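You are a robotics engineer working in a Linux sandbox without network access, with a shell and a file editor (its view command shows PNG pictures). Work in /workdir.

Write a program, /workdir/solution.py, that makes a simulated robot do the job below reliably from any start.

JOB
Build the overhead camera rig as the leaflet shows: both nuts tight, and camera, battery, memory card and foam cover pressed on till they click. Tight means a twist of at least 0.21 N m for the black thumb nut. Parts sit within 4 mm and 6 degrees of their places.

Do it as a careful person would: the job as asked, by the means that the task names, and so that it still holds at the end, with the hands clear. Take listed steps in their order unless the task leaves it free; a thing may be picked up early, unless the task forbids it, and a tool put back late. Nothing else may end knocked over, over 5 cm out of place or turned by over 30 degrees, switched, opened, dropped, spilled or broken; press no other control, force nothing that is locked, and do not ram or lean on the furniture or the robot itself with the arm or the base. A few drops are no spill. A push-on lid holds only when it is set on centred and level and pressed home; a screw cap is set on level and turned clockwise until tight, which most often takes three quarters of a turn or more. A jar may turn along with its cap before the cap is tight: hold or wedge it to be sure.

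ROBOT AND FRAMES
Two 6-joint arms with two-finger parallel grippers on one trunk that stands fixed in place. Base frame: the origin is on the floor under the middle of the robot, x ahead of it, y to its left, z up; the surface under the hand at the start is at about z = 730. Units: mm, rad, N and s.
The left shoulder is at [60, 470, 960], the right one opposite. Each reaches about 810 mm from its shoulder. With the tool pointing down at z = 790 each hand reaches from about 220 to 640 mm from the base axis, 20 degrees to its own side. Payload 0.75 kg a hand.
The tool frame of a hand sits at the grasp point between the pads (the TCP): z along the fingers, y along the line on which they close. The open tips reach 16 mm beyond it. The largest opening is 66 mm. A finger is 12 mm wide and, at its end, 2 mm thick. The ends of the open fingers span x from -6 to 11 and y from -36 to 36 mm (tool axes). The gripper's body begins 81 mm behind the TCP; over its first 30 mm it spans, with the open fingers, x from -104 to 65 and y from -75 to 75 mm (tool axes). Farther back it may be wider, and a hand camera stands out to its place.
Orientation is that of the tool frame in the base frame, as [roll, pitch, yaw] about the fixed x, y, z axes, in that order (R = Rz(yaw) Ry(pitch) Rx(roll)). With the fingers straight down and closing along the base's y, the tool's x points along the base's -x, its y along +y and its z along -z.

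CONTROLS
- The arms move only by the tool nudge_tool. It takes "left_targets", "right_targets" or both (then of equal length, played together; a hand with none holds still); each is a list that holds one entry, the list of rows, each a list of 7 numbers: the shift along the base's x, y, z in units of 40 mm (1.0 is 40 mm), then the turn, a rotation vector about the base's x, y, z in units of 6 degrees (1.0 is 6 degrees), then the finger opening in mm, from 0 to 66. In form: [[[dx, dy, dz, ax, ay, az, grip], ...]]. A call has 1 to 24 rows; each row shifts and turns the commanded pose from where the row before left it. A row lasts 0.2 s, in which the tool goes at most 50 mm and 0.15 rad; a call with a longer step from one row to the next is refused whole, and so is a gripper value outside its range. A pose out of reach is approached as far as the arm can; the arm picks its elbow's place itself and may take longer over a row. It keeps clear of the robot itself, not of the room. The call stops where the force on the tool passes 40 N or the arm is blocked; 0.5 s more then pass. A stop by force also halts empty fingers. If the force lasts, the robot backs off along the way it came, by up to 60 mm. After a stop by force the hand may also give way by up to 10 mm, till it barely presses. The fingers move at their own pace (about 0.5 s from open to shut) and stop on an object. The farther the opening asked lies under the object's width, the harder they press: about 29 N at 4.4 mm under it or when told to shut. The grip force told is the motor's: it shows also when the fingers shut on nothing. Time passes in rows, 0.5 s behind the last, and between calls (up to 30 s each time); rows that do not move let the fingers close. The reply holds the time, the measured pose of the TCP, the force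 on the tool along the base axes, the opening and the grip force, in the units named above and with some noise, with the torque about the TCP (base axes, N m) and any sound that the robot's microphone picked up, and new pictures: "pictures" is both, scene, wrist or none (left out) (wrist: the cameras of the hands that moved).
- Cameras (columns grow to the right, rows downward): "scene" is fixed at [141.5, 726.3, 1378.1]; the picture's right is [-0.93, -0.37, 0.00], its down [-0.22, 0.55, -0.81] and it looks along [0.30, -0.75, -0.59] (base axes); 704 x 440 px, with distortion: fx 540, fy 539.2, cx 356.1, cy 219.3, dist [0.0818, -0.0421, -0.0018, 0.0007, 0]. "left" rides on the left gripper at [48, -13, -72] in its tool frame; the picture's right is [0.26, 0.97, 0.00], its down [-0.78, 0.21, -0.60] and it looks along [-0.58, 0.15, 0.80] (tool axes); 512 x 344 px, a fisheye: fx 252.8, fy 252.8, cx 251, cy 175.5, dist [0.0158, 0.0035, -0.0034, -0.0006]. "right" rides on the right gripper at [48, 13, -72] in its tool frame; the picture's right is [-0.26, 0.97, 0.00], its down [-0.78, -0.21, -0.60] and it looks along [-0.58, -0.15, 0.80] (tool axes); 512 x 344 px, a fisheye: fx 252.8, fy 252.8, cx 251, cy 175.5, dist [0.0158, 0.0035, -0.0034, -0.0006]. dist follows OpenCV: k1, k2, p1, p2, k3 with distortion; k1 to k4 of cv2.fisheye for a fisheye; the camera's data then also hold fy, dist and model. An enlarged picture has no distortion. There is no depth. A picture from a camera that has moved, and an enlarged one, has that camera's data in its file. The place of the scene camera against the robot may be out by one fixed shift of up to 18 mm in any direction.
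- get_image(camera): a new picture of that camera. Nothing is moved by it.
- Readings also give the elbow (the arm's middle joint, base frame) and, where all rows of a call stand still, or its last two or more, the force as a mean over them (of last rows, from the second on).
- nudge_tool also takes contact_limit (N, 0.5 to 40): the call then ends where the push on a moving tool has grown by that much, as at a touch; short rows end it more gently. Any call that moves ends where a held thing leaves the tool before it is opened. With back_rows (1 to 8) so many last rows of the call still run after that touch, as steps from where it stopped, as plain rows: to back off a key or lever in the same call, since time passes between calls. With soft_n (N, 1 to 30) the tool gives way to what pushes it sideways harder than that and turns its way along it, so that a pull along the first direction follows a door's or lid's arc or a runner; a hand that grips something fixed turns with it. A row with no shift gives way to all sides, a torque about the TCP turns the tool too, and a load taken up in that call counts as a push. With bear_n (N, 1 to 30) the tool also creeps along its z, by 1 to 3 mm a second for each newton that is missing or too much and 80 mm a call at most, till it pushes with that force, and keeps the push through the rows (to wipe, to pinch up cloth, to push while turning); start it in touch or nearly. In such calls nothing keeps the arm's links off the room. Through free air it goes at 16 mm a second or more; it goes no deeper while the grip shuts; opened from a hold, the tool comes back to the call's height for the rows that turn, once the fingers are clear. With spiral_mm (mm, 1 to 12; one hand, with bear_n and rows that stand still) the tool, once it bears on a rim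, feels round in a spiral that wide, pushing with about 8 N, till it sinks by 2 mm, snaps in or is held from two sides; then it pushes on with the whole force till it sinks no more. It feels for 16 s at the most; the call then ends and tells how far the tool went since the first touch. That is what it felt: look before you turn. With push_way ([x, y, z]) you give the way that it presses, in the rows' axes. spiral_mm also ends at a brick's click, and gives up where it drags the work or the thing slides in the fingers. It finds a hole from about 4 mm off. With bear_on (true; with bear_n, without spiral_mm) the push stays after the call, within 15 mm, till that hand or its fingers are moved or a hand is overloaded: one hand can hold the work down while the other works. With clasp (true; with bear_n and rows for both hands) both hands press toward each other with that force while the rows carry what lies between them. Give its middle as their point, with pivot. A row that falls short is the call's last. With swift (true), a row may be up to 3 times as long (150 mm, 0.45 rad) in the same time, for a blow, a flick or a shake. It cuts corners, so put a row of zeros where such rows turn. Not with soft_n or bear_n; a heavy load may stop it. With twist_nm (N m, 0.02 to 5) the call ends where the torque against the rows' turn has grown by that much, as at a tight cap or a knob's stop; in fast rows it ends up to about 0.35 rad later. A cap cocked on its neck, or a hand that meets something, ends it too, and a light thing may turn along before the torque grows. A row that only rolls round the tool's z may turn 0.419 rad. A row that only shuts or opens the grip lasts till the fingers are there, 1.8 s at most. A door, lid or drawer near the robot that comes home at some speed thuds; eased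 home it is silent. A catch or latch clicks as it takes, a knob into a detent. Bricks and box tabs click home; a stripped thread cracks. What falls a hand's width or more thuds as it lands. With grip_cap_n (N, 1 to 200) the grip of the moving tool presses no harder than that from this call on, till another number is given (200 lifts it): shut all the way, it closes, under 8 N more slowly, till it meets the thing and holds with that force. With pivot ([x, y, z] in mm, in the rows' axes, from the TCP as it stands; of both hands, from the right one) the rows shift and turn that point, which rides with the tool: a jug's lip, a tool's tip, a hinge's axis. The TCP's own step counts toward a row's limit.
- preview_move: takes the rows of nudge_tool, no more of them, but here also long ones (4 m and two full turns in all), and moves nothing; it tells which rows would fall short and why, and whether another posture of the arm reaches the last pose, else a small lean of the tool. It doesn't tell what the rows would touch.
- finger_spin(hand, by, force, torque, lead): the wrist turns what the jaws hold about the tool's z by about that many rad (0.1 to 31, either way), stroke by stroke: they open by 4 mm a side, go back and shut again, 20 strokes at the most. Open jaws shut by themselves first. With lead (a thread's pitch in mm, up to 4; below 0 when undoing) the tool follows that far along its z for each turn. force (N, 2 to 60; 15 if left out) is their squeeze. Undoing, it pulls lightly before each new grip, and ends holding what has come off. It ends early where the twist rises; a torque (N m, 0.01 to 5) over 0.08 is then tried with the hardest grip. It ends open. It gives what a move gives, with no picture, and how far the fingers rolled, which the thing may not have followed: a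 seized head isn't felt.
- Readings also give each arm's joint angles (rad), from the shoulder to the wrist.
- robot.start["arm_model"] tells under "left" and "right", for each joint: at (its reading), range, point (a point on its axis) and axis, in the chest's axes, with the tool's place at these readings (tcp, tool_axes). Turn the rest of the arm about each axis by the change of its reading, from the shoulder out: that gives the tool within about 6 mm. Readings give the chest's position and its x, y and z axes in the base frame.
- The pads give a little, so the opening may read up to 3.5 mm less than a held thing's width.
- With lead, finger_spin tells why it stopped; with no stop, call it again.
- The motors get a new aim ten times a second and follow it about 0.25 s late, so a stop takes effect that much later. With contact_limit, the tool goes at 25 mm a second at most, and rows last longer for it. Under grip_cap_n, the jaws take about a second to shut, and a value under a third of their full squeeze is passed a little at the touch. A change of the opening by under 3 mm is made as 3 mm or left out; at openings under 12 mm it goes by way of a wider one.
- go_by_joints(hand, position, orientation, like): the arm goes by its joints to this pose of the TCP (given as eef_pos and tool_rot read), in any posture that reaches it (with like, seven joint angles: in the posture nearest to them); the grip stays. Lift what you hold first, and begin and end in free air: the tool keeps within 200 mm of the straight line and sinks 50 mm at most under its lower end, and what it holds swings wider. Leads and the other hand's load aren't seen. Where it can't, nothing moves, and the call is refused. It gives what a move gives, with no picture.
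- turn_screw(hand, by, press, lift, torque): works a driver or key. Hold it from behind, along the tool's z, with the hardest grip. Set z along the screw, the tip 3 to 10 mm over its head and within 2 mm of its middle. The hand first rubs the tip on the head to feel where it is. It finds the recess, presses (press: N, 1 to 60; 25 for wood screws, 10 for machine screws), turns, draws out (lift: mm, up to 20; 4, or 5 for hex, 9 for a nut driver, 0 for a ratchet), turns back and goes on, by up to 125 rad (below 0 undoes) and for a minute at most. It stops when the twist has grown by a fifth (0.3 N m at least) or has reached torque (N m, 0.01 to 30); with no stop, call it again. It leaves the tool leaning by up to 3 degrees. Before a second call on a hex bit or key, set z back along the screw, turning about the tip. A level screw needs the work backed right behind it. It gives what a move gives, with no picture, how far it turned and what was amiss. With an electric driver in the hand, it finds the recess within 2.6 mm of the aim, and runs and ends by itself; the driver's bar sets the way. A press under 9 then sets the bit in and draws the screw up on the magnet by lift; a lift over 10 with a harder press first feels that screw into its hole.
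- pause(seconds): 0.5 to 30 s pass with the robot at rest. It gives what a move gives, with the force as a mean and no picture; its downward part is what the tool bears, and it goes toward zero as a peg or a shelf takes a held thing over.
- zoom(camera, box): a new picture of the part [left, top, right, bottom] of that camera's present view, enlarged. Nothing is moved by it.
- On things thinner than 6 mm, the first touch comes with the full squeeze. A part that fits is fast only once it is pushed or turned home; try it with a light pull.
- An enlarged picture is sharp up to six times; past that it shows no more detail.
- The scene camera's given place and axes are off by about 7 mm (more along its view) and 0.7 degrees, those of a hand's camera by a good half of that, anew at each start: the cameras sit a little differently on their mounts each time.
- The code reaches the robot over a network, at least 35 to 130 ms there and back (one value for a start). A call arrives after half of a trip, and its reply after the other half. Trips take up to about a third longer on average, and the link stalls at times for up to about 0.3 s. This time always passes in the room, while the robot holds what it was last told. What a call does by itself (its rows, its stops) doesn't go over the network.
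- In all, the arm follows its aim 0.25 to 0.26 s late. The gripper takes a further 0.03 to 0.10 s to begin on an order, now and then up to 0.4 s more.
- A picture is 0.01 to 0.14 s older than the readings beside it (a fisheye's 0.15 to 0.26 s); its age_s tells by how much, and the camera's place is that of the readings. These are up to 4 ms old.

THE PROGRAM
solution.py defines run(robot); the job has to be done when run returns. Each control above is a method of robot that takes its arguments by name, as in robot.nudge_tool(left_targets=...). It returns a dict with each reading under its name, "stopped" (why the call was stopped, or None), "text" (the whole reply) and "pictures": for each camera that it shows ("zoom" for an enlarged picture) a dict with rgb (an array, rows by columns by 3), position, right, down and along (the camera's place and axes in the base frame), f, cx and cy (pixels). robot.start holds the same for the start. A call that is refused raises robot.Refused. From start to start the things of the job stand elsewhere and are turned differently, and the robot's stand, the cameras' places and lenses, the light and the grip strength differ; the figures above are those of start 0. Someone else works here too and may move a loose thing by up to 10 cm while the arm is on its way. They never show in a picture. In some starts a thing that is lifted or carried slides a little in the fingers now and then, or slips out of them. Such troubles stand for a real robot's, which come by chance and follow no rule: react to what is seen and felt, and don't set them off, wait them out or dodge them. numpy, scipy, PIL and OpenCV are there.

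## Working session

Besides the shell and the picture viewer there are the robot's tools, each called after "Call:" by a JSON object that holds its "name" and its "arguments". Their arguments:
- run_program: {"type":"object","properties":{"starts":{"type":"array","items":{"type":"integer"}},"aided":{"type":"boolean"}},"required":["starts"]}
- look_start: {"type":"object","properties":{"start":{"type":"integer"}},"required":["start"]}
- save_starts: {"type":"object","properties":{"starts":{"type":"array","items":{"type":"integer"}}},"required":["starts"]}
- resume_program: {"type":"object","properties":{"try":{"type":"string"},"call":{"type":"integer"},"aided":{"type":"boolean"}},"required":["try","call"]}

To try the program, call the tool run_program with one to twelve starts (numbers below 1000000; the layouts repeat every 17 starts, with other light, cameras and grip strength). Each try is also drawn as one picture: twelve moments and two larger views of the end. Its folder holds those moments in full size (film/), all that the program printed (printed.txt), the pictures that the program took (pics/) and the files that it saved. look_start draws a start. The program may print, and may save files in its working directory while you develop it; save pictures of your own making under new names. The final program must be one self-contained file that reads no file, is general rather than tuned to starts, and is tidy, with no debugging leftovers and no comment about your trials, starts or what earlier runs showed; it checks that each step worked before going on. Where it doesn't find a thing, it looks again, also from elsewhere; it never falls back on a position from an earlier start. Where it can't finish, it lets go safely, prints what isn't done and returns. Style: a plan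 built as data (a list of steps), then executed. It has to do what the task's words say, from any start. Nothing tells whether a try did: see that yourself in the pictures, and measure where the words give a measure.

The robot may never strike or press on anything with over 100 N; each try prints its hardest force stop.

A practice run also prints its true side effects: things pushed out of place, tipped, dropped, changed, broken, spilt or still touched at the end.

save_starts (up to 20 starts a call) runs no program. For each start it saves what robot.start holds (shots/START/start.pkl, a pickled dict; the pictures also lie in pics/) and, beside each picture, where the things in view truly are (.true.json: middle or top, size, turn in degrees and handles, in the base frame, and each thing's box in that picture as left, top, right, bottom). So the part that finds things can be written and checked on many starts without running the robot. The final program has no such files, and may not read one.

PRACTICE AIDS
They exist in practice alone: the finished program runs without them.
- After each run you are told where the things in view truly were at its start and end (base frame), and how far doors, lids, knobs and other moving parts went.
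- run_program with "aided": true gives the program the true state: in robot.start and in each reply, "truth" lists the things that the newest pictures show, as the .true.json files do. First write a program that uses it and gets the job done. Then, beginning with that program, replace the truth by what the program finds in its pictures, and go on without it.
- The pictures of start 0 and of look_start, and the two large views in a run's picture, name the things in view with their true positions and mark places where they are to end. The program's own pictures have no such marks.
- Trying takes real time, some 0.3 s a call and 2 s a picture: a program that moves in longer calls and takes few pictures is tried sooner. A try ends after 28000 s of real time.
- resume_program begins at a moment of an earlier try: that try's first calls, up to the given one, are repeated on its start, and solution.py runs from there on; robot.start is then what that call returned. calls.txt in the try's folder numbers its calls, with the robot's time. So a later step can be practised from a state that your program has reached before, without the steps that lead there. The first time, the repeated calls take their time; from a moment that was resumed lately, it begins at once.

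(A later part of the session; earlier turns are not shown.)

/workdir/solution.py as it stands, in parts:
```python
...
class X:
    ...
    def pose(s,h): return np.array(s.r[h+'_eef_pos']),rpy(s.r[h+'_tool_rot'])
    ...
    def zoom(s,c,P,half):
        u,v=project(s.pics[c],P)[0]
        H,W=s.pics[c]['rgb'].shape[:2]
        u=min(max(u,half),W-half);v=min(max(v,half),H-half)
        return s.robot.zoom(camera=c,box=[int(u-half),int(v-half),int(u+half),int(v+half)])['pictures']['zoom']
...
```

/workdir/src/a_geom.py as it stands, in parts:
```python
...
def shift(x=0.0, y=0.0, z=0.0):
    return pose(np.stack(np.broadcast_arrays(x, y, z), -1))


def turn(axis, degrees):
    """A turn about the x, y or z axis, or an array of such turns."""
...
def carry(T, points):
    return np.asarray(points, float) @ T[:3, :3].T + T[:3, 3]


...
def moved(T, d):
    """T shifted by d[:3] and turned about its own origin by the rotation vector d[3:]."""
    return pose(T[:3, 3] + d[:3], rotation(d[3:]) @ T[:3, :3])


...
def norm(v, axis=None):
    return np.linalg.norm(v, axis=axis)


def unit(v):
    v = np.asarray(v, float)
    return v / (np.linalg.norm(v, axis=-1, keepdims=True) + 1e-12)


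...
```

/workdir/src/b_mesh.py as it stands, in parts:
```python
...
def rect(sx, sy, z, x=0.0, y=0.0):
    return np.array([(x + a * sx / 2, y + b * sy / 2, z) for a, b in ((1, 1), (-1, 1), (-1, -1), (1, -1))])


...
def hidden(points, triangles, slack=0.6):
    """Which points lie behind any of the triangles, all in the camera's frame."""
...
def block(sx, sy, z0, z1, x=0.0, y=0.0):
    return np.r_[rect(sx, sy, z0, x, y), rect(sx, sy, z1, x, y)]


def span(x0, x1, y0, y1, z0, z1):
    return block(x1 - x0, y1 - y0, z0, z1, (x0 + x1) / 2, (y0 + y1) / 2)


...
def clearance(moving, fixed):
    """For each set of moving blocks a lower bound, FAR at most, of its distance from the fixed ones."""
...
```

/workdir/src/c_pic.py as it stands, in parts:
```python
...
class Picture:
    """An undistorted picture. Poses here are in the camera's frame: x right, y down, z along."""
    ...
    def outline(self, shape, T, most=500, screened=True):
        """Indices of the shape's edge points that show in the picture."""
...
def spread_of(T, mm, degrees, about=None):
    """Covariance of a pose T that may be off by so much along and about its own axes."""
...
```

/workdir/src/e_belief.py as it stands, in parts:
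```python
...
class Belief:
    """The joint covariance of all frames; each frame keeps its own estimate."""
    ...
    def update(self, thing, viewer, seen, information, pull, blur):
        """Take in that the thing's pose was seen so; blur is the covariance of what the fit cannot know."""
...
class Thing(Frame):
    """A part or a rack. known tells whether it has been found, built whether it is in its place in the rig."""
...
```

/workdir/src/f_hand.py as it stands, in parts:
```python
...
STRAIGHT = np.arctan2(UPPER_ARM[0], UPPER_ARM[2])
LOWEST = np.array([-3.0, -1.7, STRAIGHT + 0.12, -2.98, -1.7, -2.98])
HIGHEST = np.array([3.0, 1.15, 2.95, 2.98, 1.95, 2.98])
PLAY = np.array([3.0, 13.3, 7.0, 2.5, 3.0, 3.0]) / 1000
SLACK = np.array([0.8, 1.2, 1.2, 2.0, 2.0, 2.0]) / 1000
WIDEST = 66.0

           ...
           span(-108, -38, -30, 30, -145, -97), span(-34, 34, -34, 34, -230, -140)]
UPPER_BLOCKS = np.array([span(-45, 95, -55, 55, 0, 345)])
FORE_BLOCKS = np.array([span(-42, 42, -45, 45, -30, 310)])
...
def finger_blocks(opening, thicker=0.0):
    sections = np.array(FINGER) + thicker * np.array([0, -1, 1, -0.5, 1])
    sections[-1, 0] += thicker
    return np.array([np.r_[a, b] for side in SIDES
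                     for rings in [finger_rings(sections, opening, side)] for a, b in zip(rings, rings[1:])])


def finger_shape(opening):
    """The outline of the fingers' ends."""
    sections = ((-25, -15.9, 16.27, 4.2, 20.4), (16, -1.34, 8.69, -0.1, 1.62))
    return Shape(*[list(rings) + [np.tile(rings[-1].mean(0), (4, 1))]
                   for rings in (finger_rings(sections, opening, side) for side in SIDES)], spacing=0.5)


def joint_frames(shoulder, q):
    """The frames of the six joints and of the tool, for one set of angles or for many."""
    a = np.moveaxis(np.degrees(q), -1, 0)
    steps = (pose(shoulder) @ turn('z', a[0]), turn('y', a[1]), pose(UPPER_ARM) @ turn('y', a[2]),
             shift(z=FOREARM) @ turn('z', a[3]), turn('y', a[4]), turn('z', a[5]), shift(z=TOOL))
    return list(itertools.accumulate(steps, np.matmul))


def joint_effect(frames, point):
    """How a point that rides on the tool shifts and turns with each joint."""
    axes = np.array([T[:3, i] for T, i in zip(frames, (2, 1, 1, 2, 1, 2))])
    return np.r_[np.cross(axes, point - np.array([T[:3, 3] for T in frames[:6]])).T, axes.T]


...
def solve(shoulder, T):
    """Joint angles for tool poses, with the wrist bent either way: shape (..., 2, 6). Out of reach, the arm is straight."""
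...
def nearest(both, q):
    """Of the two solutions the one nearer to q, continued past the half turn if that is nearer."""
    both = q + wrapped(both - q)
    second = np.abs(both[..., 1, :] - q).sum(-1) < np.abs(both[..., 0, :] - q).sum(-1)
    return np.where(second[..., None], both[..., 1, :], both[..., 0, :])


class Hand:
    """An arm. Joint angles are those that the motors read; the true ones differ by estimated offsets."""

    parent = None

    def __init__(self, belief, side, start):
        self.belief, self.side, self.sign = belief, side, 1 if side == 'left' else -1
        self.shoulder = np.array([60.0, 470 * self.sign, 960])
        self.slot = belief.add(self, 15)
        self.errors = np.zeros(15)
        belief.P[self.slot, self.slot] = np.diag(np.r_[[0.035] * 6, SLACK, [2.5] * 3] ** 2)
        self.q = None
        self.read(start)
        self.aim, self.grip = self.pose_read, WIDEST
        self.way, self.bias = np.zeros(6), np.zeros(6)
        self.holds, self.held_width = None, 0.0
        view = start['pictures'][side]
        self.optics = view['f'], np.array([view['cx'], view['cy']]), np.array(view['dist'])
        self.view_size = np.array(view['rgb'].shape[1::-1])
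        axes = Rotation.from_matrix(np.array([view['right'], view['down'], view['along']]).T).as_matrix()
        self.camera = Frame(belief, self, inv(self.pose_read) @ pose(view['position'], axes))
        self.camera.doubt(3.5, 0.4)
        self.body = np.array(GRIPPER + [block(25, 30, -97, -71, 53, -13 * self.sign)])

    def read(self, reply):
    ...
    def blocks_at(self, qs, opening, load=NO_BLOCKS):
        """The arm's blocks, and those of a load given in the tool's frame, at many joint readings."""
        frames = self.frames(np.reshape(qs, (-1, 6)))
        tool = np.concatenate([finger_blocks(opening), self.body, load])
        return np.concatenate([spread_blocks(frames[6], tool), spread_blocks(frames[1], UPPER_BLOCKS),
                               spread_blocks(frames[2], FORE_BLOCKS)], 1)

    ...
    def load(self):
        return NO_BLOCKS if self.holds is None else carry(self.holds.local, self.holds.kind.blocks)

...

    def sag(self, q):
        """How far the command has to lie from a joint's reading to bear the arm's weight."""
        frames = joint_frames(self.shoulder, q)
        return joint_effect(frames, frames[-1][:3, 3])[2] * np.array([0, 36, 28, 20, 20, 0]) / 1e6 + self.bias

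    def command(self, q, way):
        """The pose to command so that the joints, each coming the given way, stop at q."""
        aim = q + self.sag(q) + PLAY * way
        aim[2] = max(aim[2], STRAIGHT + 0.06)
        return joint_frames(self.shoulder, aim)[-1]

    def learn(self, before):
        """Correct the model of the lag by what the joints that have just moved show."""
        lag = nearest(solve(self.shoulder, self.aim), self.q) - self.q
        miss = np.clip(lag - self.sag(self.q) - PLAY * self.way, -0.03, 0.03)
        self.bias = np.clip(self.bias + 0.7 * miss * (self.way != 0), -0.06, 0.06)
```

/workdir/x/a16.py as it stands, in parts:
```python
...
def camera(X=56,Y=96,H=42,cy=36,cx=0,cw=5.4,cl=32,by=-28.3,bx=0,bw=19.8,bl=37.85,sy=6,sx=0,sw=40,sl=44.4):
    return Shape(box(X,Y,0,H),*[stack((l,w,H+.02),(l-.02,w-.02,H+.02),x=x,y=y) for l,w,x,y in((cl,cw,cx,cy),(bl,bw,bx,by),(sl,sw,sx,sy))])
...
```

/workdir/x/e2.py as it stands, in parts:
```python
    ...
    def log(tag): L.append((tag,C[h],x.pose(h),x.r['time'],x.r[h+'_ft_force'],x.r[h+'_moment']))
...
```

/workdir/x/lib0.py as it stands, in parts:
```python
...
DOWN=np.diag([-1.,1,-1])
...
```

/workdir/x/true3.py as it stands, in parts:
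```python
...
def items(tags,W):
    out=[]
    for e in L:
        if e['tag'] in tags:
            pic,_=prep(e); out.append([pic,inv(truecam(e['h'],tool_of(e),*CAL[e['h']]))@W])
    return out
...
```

```bash
cd /workdir && ./py - <<'E'
s=open('src/f_hand.py').read()
a=s.index('    def sag(self, q):')
s=s[:a]+'''    def sag(self, q):
        """How far the command has to lie from a joint's reading to bear the arm's weight."""
        frames = joint_frames(self.shoulder, q)
        return joint_effect(frames, frames[-1][:3, 3])[2] * np.array([0, 36, 28, 20, 20, 0]) / 1e6

    def lag(self):
        """The part of the joints' present lag that neither weight nor friction explains."""
        return nearest(solve(self.shoulder, self.aim), self.q) - self.q - self.sag(self.q) - PLAY * self.way

    def commands(self, qs, bias, start):
        """Poses to command, one a row, that lead the joints from start through qs in spite of sag and friction."""
        aims, last = [], self.aim
        for before, q in zip([start, *qs], qs):
            self.way = np.where(np.abs(q - before) > STILL, np.sign(q - before), self.way)
            angles = q + self.sag(q) + PLAY * self.way + bias
            angles[2] = max(angles[2], STRAIGHT + 0.06)
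            aim = joint_frames(self.shoulder, angles)[-1]
            if norm(gap(last, aim)[3:]) < 0.004:
                aim = pose(aim[:3, 3], last[:3, :3])
            aims.append(aim)
            last = aim
        return aims

    def line(self, goal, pace, start=None):
        """Joint readings, one a row, along the straight line to a true tool pose."""
        q = self.q if start is None else start
        T = self.frames(q)[-1]
        d = gap(T, goal)
        count = int(max(norm(d[:3]) / pace, norm(d[3:]) / 0.12)) + 1
        qs = []
        for k in range(1, count + 1):
            q = nearest(self.angles(moved(T, d * k / count)), q)
            qs.append(q)
        return qs

    def sweep(self, start, goal, pace):
        """Joint readings, one a row, along the straight line in joint space."""
        tools = self.frames(np.linspace(start, goal, 6))[-1]
        steps = np.array([gap(a, b) for a, b in zip(tools, tools[1:])])
        count = int(max(5 * norm(steps[:, :3], 1).max() / pace, 5 * norm(steps[:, 3:], 1).max() / 0.135,
                        np.abs(goal - start).max() / 0.2)) + 1
        return list(np.linspace(start, goal, count + 1)[1:])
'''
s=s.replace("WIDEST = 66.0","STILL = np.array([0.4, 0.4, 0.6, 1.5, 1.2, 3.0]) / 1000\nWIDEST = 66.0")
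s=s.replace("self.way, self.bias = np.zeros(6), np.zeros(6)","self.way, self.bias, self.adrift = np.zeros(6), np.zeros(6), True")
open('src/f_hand.py','w').write(s)
E
cat > src/g_cell.py <<'E'


# ---------------------------------------------------------------- moving

class Trouble(Exception):
    """Something did not go as planned; the step is to be tried again from a fresh look."""


class Robot:
    """The two arms and the things on the table, and the calls that move the arms."""

    def __init__(self, robot):
        self.robot, self.belief = robot, Belief()
        self.hands = [Hand(self.belief, side, robot.start) for side in ('left', 'right')]
        self.left, self.right = self.hands
        self.things, self.heard = [], ''

    def other(self, hand):
        return self.right if hand is self.left else self.left

    def take(self, reply):
        for hand in self.hands:
            hand.read(reply)
        self.heard += ' '.join(line for line in reply['text'].splitlines() if line.startswith(('sound', 'heard')))
        return reply

    def play(self, aims, hold=0):
        """Command the poses of each hand, one a row, and then keep still for some rows."""
        count = max(map(len, aims.values()))
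        tracks = {hand: [hand.aim, *poses] for hand, poses in aims.items()}
        tracks = {hand: track + track[-1:] * (count + 1 - len(track)) for hand, track in tracks.items()}
        rows = []
        for k in range(count):
            steps = np.array([gap(track[k], track[k + 1]) for track in tracks.values()])
            pieces = int(max(norm(steps[:, :3], 1).max() / 49, norm(steps[:, 3:], 1).max() / 0.148)) + 1
            rows += [steps / pieces] * pieces
        rows = np.array(rows + [np.zeros((len(aims), 6))] * hold)
        rows = np.round(rows / np.r_[[40] * 3, [np.radians(6)] * 3], 7)
        for first in range(0, len(rows), 24):
            reply = self.take(self.robot.nudge_tool(**{
                hand.side + '_targets': [[[*map(float, row), float(hand.grip)] for row in rows[first:first + 24, i]]]
                for i, hand in enumerate(aims)}))
            if reply['stopped']:
                for hand in aims:
                    hand.aim, hand.way, hand.adrift = hand.pose_read, np.zeros(6), True
                raise Trouble('a move was stopped: %s' % reply['stopped'])
        for hand, track in tracks.items():
            hand.aim = track[-1]

    def drive(self, paths, hold=1):
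        """Long moves through free air: each hand follows its joint readings, one a row."""
        for hand in paths:
            if hand.adrift:
                self.anchor(hand)
        self.play({hand: hand.commands(qs, hand.bias, hand.q) for hand, qs in paths.items()}, hold)
        for hand, qs in paths.items():
            if norm(gap(hand.T, hand.frames(qs[-1])[-1])[:3]) > 30 or np.abs(hand.q - qs[-1]).max() > 0.3:
                hand.adrift = True
                raise Trouble('the %s arm did not get where it was sent' % hand.side)
            hand.bias = np.clip(hand.bias + 0.4 * (hand.lag() - hand.bias), -0.04, 0.04)

    def anchor(self, hand):
        """Give the arm an absolute command where it stands, so that its commanded pose is known."""
        aim = joint_frames(hand.shoulder, hand.q + hand.sag(hand.q))[-1]
        try:
            self.take(self.robot.go_by_joints(hand=hand.side, position=aim[:3, 3].tolist(),
                                              orientation=Rotation.from_matrix(aim[:3, :3]).as_euler('xyz').tolist()))
        except self.robot.Refused:
            return
        hand.aim, hand.way, hand.adrift = aim, np.zeros(6), False

    def glide(self, goals, pace=15.0, hold=0):
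        """Short straight moves to true tool poses, reckoned from the lag as it is now."""
        aims = {}
        for hand, goal in goals.items():
            aims[hand] = hand.commands(hand.line(goal, pace), hand.lag(), hand.q)
        self.play(aims, hold)

    def set_grip(self, hand, opening, rows=2):
        hand.grip = float(np.clip(opening, 0, WIDEST))
        self.play({hand: []}, rows)
E
cat > src/h_look.py <<'E'


# ---------------------------------------------------------------- looking

GOOD_FIT = 0.45


class Watcher(Robot):
    """Takes pictures with the hands' cameras and fits the things' shapes to them."""

    def add(self, name, kind):
        self.things.append(Thing(self.belief, name, kind))
        return self.things[-1]

    def snap(self, hand, points=None, margin=12):
        """An enlarged picture that holds the given points of the base frame; without points, the widest one."""
        low, high = np.zeros(2), hand.view_size
        if points is not None:
            pixels = np.clip(hand.pixels(carry(inv(hand.camera.T), points)), low, high)
            low, high = pixels.min(0) - margin, pixels.max(0) + margin
        size = int(np.clip((high - low).max(), 70, hand.view_size[1] - 4))
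        left, top = np.clip((low + high - size) / 2, 1, hand.view_size - size - 1).astype(int).tolist()
        reply = self.take(self.robot.zoom(camera=hand.side, box=[left, top, left + size, top + size]))
        return Picture(reply['pictures']['zoom'])

    def screen(self, picture, hand, thing):
        """Tell the picture what may hide the thing."""
        blocks = [t.blocks for t in self.things if t.known and t is not thing and t.kind is not BOARD]
        blocks += [carry(h.T, finger_blocks(h.opening, 1.2)) for h in self.hands] + [self.other(hand).blocks[8:]]
        picture.screens = carry(inv(hand.camera.T), np.concatenate(blocks))[:, BLOCK_FACES].reshape(-1, 3, 3)

    def accept(self, hand, thing, fit):
        """Take a fit into the belief."""
        middle = fit.points.mean(0)
        size = 2.5 * np.sqrt(fit.points.var(0).sum())
        surprise = gap(inv(hand.camera.T) @ thing.T, fit.T)
        ray = np.r_[unit(middle), 0, 0, 0] * norm(middle) * 0.3 / size
        blur = np.outer(ray, ray) + spread_of(pose(fit.T[:3, 3]), 0.12 + 0.02 * norm(surprise[:3]),
                                              np.degrees(0.2 / size + 0.03 * norm(surprise[3:])), middle)
        self.belief.update(thing, hand.camera, fit.T, fit.information, fit.pull, blur)

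    def sight(self, hand, picture, thing):
        """Fit the thing near where it is believed to be: True if it is seen there, False if it is
        missing, None if too little of it would show."""
        self.screen(picture, hand, thing)
        prior = inv(hand.camera.T) @ thing.T
        if len(picture.outline(thing.kind.shape, prior, 60)) < 25:
            return None
        spread = self.belief.spread(thing, hand.camera)
        spread += spread_of(prior, 0.4, 0.3, carry(prior, thing.kind.shape.centre))
        fit = picture.fit(thing.kind.shape, prior, 2 * spread)
        off = gap(prior, fit.T)
        if fit.score < GOOD_FIT or len(fit.points) < 20 or off @ np.linalg.solve(spread, off) > 45:
            return False
        self.accept(hand, thing, fit)
        return True

    def look(self, hand, things, points=None, also=()):
        """Take a picture of the things, or of the given points, and sight each of them in it."""
        if points is None:
            points = np.concatenate([thing.blocks.reshape(-1, 3) for thing in things])
        picture = self.snap(hand, points)
        for thing in also:
            self.sight(hand, picture, thing)
        return [self.sight(hand, picture, thing) for thing in things]

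    def check_mount(self, hand):
        """Find how the camera sits on the gripper from a picture of the fingers."""
        shape = finger_shape(hand.opening)
        picture = self.snap(hand, carry(hand.T, shape.corners), 25)
        fit = picture.fit(shape, inv(hand.camera.local), 2 * self.belief.spread(hand, hand.camera))
        if fit.score > GOOD_FIT:
            self.accept(hand, hand, fit)
        return fit.score > GOOD_FIT
E
cat > build.py <<'E'
"""./py build.py [extra files...]: solution.py = src/*.py + extras"""
import glob,sys
open('solution.py','w').write(''.join(open(f).read() for f in sorted(glob.glob('src/*.py')))+''.join('\n\n'+open(f).read() for f in sys.argv[1:]))
compile(open('solution.py').read(),'solution.py','exec')
E
cat > x/e3.py <<'E'
import pickle
def run(robot):
    w=Watcher(robot); L=[]
    z0=robot.zoom
    class Rec:
        Refused=robot.Refused
        def __getattr__(s,n):
            def f(**k):
                r=getattr(robot,n)(**k); L.append((n,k,r)); return r
            return f
    w.robot=Rec()
    # (camera x,y,z), aim point, roll
    def view(h,at,az,el,dist,roll):
        at=np.array(at,float)*(1,h.sign,1)
        C=pose(at)@turn('z',-h.sign*az)@turn('y',90+el)@shift(z=-dist)@turn('z',90+roll*h.sign)
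        both=h.angles(C@inv(h.camera.local)); q=both[0]
        ok=(q>LOWEST).all() and (q<HIGHEST).all()
        low=h.blocks_at(q,66)[0,:14,:,2].min()
        print(h.side,at,q.round(2),ok,round(low))
        return q if ok and low>985 else h.q
    for h in w.hands: h.grip=24
    for n,v in enumerate(VIEWS):
        goals={h:view(h,*v) for h in w.hands}
        print('gap',clearance(w.left.blocks_at(goals[w.left],66),w.right.blocks_at(goals[w.right],66)[0]))
        w.drive({h:h.sweep(h.q,q,40) for h,q in goals.items()},2)
        for h in w.hands:
            print('  err',(gap(h.frames(goals[h])[-1],h.T)*[1,1,1,1e3,1e3,1e3]).round(1),(h.bias*1e3).round(1))
        if n==0:
            for h in w.hands: print('mount',w.check_mount(h)); h.grip=66
            w.play({h:[] for h in w.hands},3)
        for h in w.hands: w.snap(h)
    pickle.dump((robot.start,L),open('log.pkl','wb'))
VIEWS=[((480,30,742),40,55,440,0),((480,30,742),70,50,480,-20),((480,30,742),20,70,400,30),((350,250,742),20,80,360,0),((560,250,742),20,65,400,0),((450,420,742),0,75,360,0),((480,30,742),80,60,430,120)]
E
cat > x/t1.py <<'E'
from dev import *
G=globals(); load(sorted(glob.glob('src/*.py'))+['x/e3.py'],G)
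class Rb: start=pickle.load(open('shots/3/start.pkl','rb'))
w=Watcher(Rb())
print(w.left.q,w.right.q,w.left.camera.local)
for v in VIEWS:
  Q=[]
  for h in w.hands:
    at,az,el,dist,roll=v; at=np.array(at,float)*(1,h.sign,1)
    C=pose(at)@turn('z',-h.sign*az)@turn('y',90+el)@shift(z=-dist)@turn('z',90+roll*h.sign)
    q=h.angles(C@inv(h.camera.local))[0]; Q.append(q)
    print(h.side,C[:3,3].round(),h.frames(q)[-1][:3,3].round(),q.round(2),(q>LOWEST).all() and (q<HIGHEST).all(),h.blocks_at(q,66)[0,:14,:,2].min().round())
  print(clearance(w.left.blocks_at(Q[0],66),w.right.blocks_at(Q[1],66)[0]))
E
./py x/t1.py
```

```text
[-0.93  0.42  1.08  0.    1.65 -0.93] [0.73 0.19 1.42 0.   1.54 0.72] [[  0.25  -0.78  -0.58  48.18]
 [  0.97   0.2    0.15 -12.29]
 [ -0.    -0.6    0.8  -72.2 ]
 [  0.     0.     0.     1.  ]]
left [ 287.  192. 1102.] [ 323.  161. 1029.] [-0.86  0.18  1.45 -0.01  1.55  0.09] True 1012.0
right [ 287. -192. 1102.] [ 324. -161. 1029.] [ 0.86  0.18  1.44  0.    1.55 -0.09] True 1013.0
[30.]
left [ 374.  320. 1110.] [ 391.  269. 1041.] [-0.44  0.15  1.47 -0.21  1.61  0.76] True 1017.0
right [ 374. -320. 1110.] [ 392. -268. 1041.] [ 0.44  0.15  1.46  0.2   1.61 -0.76] True 1018.0
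[30.]
left [ 351.   77. 1118.] [ 362.   91. 1022.] [-0.95  0.95  0.2   0.17  2.34  0.22] False 1004.0
right [ 351.  -77. 1118.] [ 362.  -91. 1022.] [ 0.95  0.95  0.2  -0.18  2.34 -0.23] False 1004.0
[-63.57]
left [ 291.  271. 1097.] [ 302.  267. 1010.] [-0.62  0.16  1.6  -0.13  1.82 -0.02] True 990.0
right [ 291. -271. 1097.] [ 303. -267. 1010.] [0.62 0.17 1.6  0.12 1.83 0.02] True 991.0
[30.]
left [ 401.  308. 1105.] [ 433.  296. 1024.] [-0.43  0.32  1.27 -0.02  1.75  0.18] True 1006.0
right [ 401. -308. 1105.] [ 434. -296. 1024.] [ 0.43  0.33  1.26  0.01  1.76 -0.18] True 1006.0
[30.]
left [ 357.  420. 1090.] [ 376.  419. 1004.] [-0.13  0.13  1.64 -0.05  1.75  0.13] True 985.0
right [ 357. -420. 1090.] [ 377. -420. 1004.] [ 0.13  0.14  1.63  0.04  1.75 -0.13] True 986.0
[30.]
left [ 443.  242. 1114.] [ 453.  198. 1039.] [-0.54 -0.08  2.04 -0.71  0.25 -2.63] True 998.0
right [ 443. -242. 1114.] [ 452. -198. 1039.] [ 0.54 -0.08  2.05  0.73  0.25  2.6 ] True 998.0
[30.]
```

```bash
cd /workdir && ./py - <<'E'
s=open('src/f_hand.py').read()
s=s.replace("span(-45, 95, -55, 55, 0, 345)","span(-45, 95, -55, 55, 90, 345)")
s=s.replace('''class Hand:''','''def strain(q):
    """How awkward each posture is: infinite where it is out of reach or too near a singular one."""
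    bend, wrist = np.maximum(q[..., 2] - STRAIGHT, 0.01), np.maximum(np.abs(q[..., 4]), 0.01)
    room = np.minimum(q - LOWEST, HIGHEST - q)
    cost = 0.5 * (0.5 / bend) ** 3 + 0.5 * (0.35 / wrist) ** 2 + 0.5 * np.exp(-np.abs(room) / 0.12).sum(-1)
    return np.where((bend > 0.27) & (wrist > 0.18) & (room > 0).all(-1), cost + 0.05 * np.abs(q[..., 3]), np.inf)


def apart(a, b):
    """Roughly how far, in mm, the arm moves between two postures."""
    return norm((a - b) * (500, 500, 400, 160, 220, 110), -1)


class Hand:''')
open('src/f_hand.py','w').write(s)
E
cat > src/i_route.py <<'E'


# ---------------------------------------------------------------- getting about

TABLE_Z, BOARD_Z = 730.0, 742.0
ROOM = np.array([span(-500, 1500, -1200, 1200, 600, TABLE_Z)]
                + [block(150, 150, 700, 900, 60, s * 470) for s in SIDES] + [span(-300, 60, -90, 90, 700, 1800)])
UNSEEN = np.array([span(230, 850, -620, 560, 700, 975)])
# In the board's frame: what stands round it (the leaflet, the cupboard and the cloth).
ROUND_BOARD = np.array([np.r_[rect(190, 440, -12, 345), rect(60, 440, 310, 410)], span(-260, 700, -900, -660, -12, 1200),
                        span(60, 300, 400, 640, -12, 45)])
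TRAVEL_ROOM = 22.0


class Traveller(Watcher):
    """Finds ways round the things, and places to look from."""

    def __init__(self, robot):
        super().__init__(robot)
        self.board = self.add('board', BOARD)
        self.board.put(None, shift(490, 0, BOARD_Z), (80, 80, 1.5), (0.15, 0.15, 3))
        self.surveyed = False
        self.chance = np.random.default_rng(1)

    def obstacles(self, without=(), arm=None):
        """The blocks of the room and of the things not held, and those of one arm with its load."""
        blocks = [ROOM, carry(self.board.T, ROUND_BOARD) if self.surveyed else UNSEEN]
        blocks += [t.blocks for t in self.things
                   if t.known and t not in without and not any(t is hand.holds for hand in self.hands)]
        if arm is not None:
            blocks.append(arm.blocks_at(arm.q, arm.opening, arm.load if arm.holds not in without else NO_BLOCKS)[0])
        return np.concatenate(blocks)

    def waypoints(self, hand, ends):
        """Postures to pass through: above and behind both ends, and others high over the table."""
        tools = hand.frames(ends)[-1]
        found = []
        for q, T in zip(ends, tools):
            inward = unit((hand.shoulder - T[:3, 3]) * (1, 1, 0))
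            for back, pull, up in ((40, 0, 0), (0, 0, 45), (40, 0, 45), (0, 60, 20), (0, 40, 110), (0, 120, 110), (0, 100, 230)):
                found.append(nearest(hand.angles(pose(pull * inward + (0, 0, up)) @ T @ shift(z=-back)), q))
        share = self.chance.random((24, 1))
        mixed = ends[0] + share * (ends[1] - ends[0]) + self.chance.normal(0, 0.15, (24, 6))
        mixed[:, 1] -= self.chance.uniform(0.1, 0.8, 24)
        mixed[:, 2] += self.chance.uniform(-0.3, 0.6, 24)
        found = np.r_[found, mixed]
        return found[((found > LOWEST) & (found < HIGHEST)).all(1)]

    def route(self, hand, goal):
        """Joint readings, one a row, of a short free way to the goal; None if none is found."""
        fixed, ends = self.obstacles(arm=self.other(hand)), np.array([hand.q, goal])
        opening = hand.opening if hand.holds else max(hand.opening, hand.grip)

        def room(qs):
            return clearance(hand.blocks_at(qs, opening, hand.load), fixed)

        end_room = room(ends)

        def free(qs):
            near_ends = np.minimum(0.7 * end_room, end_room - 1) + 0.1 * apart(qs[:, None], ends)
            return room(qs) >= np.minimum(near_ends.min(1), TRAVEL_ROOM)

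        nodes = ends
        for _ in range(4):
            cost = apart(nodes[:, None], nodes) + 40
            checked = set()
            for _ in range(40):
                length, before = dijkstra(cost, indices=0, return_predecessors=True)
                if np.isinf(length[1]):
                    break
                chain = [1]
                while chain[0] != 0:
                    chain.insert(0, before[chain[0]])
                for a, b in zip(chain, chain[1:]):
                    count = int(apart(nodes[a], nodes[b]) / 20) + 3
                    if (a, b) not in checked and not free(np.linspace(nodes[a], nodes[b], count)).all():
                        cost[a, b] = cost[b, a] = 0
                        break
                    checked.add((a, b))
                else:
                    pace = 32 if hand.holds else 45
                    qs = [q for a, b in zip(chain, chain[1:]) for q in hand.sweep(nodes[a], nodes[b], pace)]
                    return qs[:-1] + [0.3 * ([hand.q] + qs)[-2] + 0.7 * goal, goal]
            more = self.waypoints(hand, ends)
            nodes = np.r_[ends, more[free(more)], nodes[2:]]
        return None

    def travel(self, hand, goal):
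        """Go to a posture, after the other arm has made way if it has to."""
        other = self.other(hand)
        crowded = clearance(hand.blocks_at(goal, WIDEST, hand.load), other.blocks)[0] < 15
        if crowded and not other.holds:
            self.park(other)
        path = self.route(hand, goal)
        if path is None and not other.holds:
            self.park(other)
            path = self.route(hand, goal)
        if path is None:
            raise Trouble('no free way for the %s arm' % hand.side)
        self.drive({hand: path})

    def park(self, hand):
        goal = hand.angles(shift(270, 400 * hand.sign, 1090) @ DOWN)[0]
        if apart(hand.q, goal) > 60:
            path = self.route(hand, goal)
            if path is None:
                raise Trouble('no free way to park the %s arm' % hand.side)
            self.drive({hand: path}, hold=0)

    def viewpoint(self, hand, target, distance, wish, ignore=()):
        """A posture from which the hand's camera has a clear view of the target from about that distance.
        wish gives a cost for camera poses."""
        around, down, roll, far = (a.ravel() for a in np.meshgrid(
            np.arange(-180, 180, 20), (20, 35, 50, 65, 80), np.arange(-180, 180, 30), (0.85, 1, 1.25, 1.6, 2.1)))
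        cameras = (pose(target) @ turn('z', around) @ turn('y', 90 + down) @ shift(z=-distance * far)
                   @ turn('z', roll) @ turn('x', -10))
        qs = hand.angles(cameras @ inv(hand.camera.local))
        cost = strain(qs) + apart(qs, hand.q) / 500 + (wish(cameras) + 3 * np.abs(np.log(far)))[:, None]
        order = np.argsort(cost, None)[:min(np.isfinite(cost).sum(), 900)]
        fixed = self.obstacles(arm=self.other(hand) if self.other(hand).holds else None)
        screens = [t.blocks for t in self.things if t.known and t not in ignore and t.kind is not BOARD]
        screens = np.concatenate(screens + [self.other(hand).blocks if self.other(hand).holds else NO_BLOCKS])
        probes = target + np.array([(0, 0, 0), (9, 0, 5), (-9, 0, 5), (0, 9, 5), (0, -9, 5)])
        for first in range(0, len(order), 30):
            chunk = order[first:first + 30]
            room = clearance(hand.blocks_at(qs.reshape(-1, 6)[chunk], WIDEST, hand.load), fixed)
            for k in chunk[room > 25]:
                seen_from = inv(cameras[k // 2])
                if not hidden(carry(seen_from, probes), carry(seen_from, screens)[:, BLOCK_FACES].reshape(-1, 3, 3)).any():
                    return qs.reshape(-1, 6)[k]
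        return None


def facing(direction, weight=3.0):
    """A wish for cameras that look in this direction."""
    return lambda cameras: weight * norm(cameras[:, :3, 2] - unit(direction), 1)
E
cat > x/e3.py <<'E'
import pickle
def run(robot):
    w=Traveller(robot); L=[]
    class Rec:
        Refused=robot.Refused
        def __getattr__(s,n):
            def f(**k):
                r=getattr(robot,n)(**k); L.append((n,k,r)); return r
            return f
    w.robot=Rec()
    for h in w.hands: w.set_grip(h,24,3); print('mount',w.check_mount(h)); h.grip=66
    for h in w.hands:
        for at,d,dist in VIEWS:
            m=np.array([1,h.sign,1])
            q=w.viewpoint(h,np.array(at,float)*m,dist,facing(np.array(d)*m))
            w.travel(h,q)
            print('  err',(gap(h.frames(q)[-1],h.T)*[1,1,1,1e3,1e3,1e3]).round(1),(h.bias*1e3).round(1),file=open('log.txt','a'))
            w.snap(h)
    pickle.dump((robot.start,L),open('log.pkl','wb'))
VIEWS=[((480,0,742),(1,-.5,-2),380),((520,0,742),(0,-1,-1.5),380),((520,0,742),(1,0,-1),420),((340,150,742),(0,0,-1),340),((560,260,742),(.5,0,-1),380),((400,380,742),(0,0,-1),340)]
E
cat > x/t1.py <<'E'
from dev import *
G=globals(); load(sorted(glob.glob('src/*.py'))+['x/e3.py'],G)
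class Rb: start=pickle.load(open('shots/3/start.pkl','rb'))
w=Traveller(Rb())
for h in w.hands:
    for at,d,dist in VIEWS:
        m=np.array([1,h.sign,1]); t=time.time()
        q=w.viewpoint(h,np.array(at,float)*m,dist,facing(np.array(d)*m)); t1=time.time(); p=w.route(h,q); h.q=q
        print(h.side,h.camera.T[:3,3].round(),h.camera.T[:3,2],q,len(p),'%.2f %.2f'%(t1-t,time.time()-t1))
E
./py x/t1.py
```

```text
left [ 326.  129. 1172.] [ 0.48 -0.2  -0.86] [-0.7   0.26  1.17 -0.4   1.52 -0.72] 5 0.01 0.00
left [ 485.  198. 1172.] [-0.06 -0.51 -0.86] [-0.71  0.33  1.06  0.2   1.36  1.89] 22 0.01 0.00
left [ 353.   61. 1123.] [ 0.52 -0.03 -0.86] [-0.78  0.38  1.16 -0.3   1.28 -1.1 ] 25 0.01 0.00
left [ 377.  214. 1161.] [-0.  0. -1.] [-0.39  0.16  1.46 -0.63  1.61 -1.18] 6 0.01 0.00
left [ 498.  283. 1116.] [ 0.22  0.1  -0.97] [-0.19  0.38  1.23 -0.49  1.46 -1.07] 5 0.01 0.00
left [ 413.  453. 1161.] [ 0.  0. -1.] [ 0.25  0.09  1.55 -0.59  1.76 -0.92] 6 0.01 0.00
right [ 326. -129. 1172.] [ 0.48  0.2  -0.86] [0.7  0.26 1.17 0.4  1.53 0.72] 5 0.01 0.00
right [ 485. -198. 1172.] [-0.06  0.51 -0.86] [ 0.72  0.33  1.06 -0.2   1.35 -1.89] 22 0.01 0.00
right [ 353.  -61. 1123.] [ 0.52  0.03 -0.86] [0.78 0.38 1.15 0.3  1.28 1.09] 25 0.01 0.00
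right [ 377. -214. 1161.] [ 0. -0. -1.] [0.39 0.16 1.45 0.63 1.62 1.18] 6 0.01 0.00
right [ 498. -283. 1116.] [ 0.22 -0.1  -0.97] [0.18 0.38 1.22 0.49 1.47 1.07] 5 0.01 0.00
right [ 413. -453. 1161.] [ 0. -0. -1.] [-0.26  0.09  1.55  0.59  1.77  0.92] 6 0.01 0.00
```

```bash
cd /workdir && ls && wc -l src/*.py
```

```text
build.py
dev.py
montage.py
pics
py
runs
shots
solution.py
src
start0
v
x
zm.py
   86 src/a_geom.py
  120 src/b_mesh.py
  189 src/c_pic.py
  113 src/d_parts.py
  103 src/e_belief.py
  220 src/f_hand.py
   81 src/g_cell.py
   74 src/h_look.py
  136 src/i_route.py
 1122 total
```

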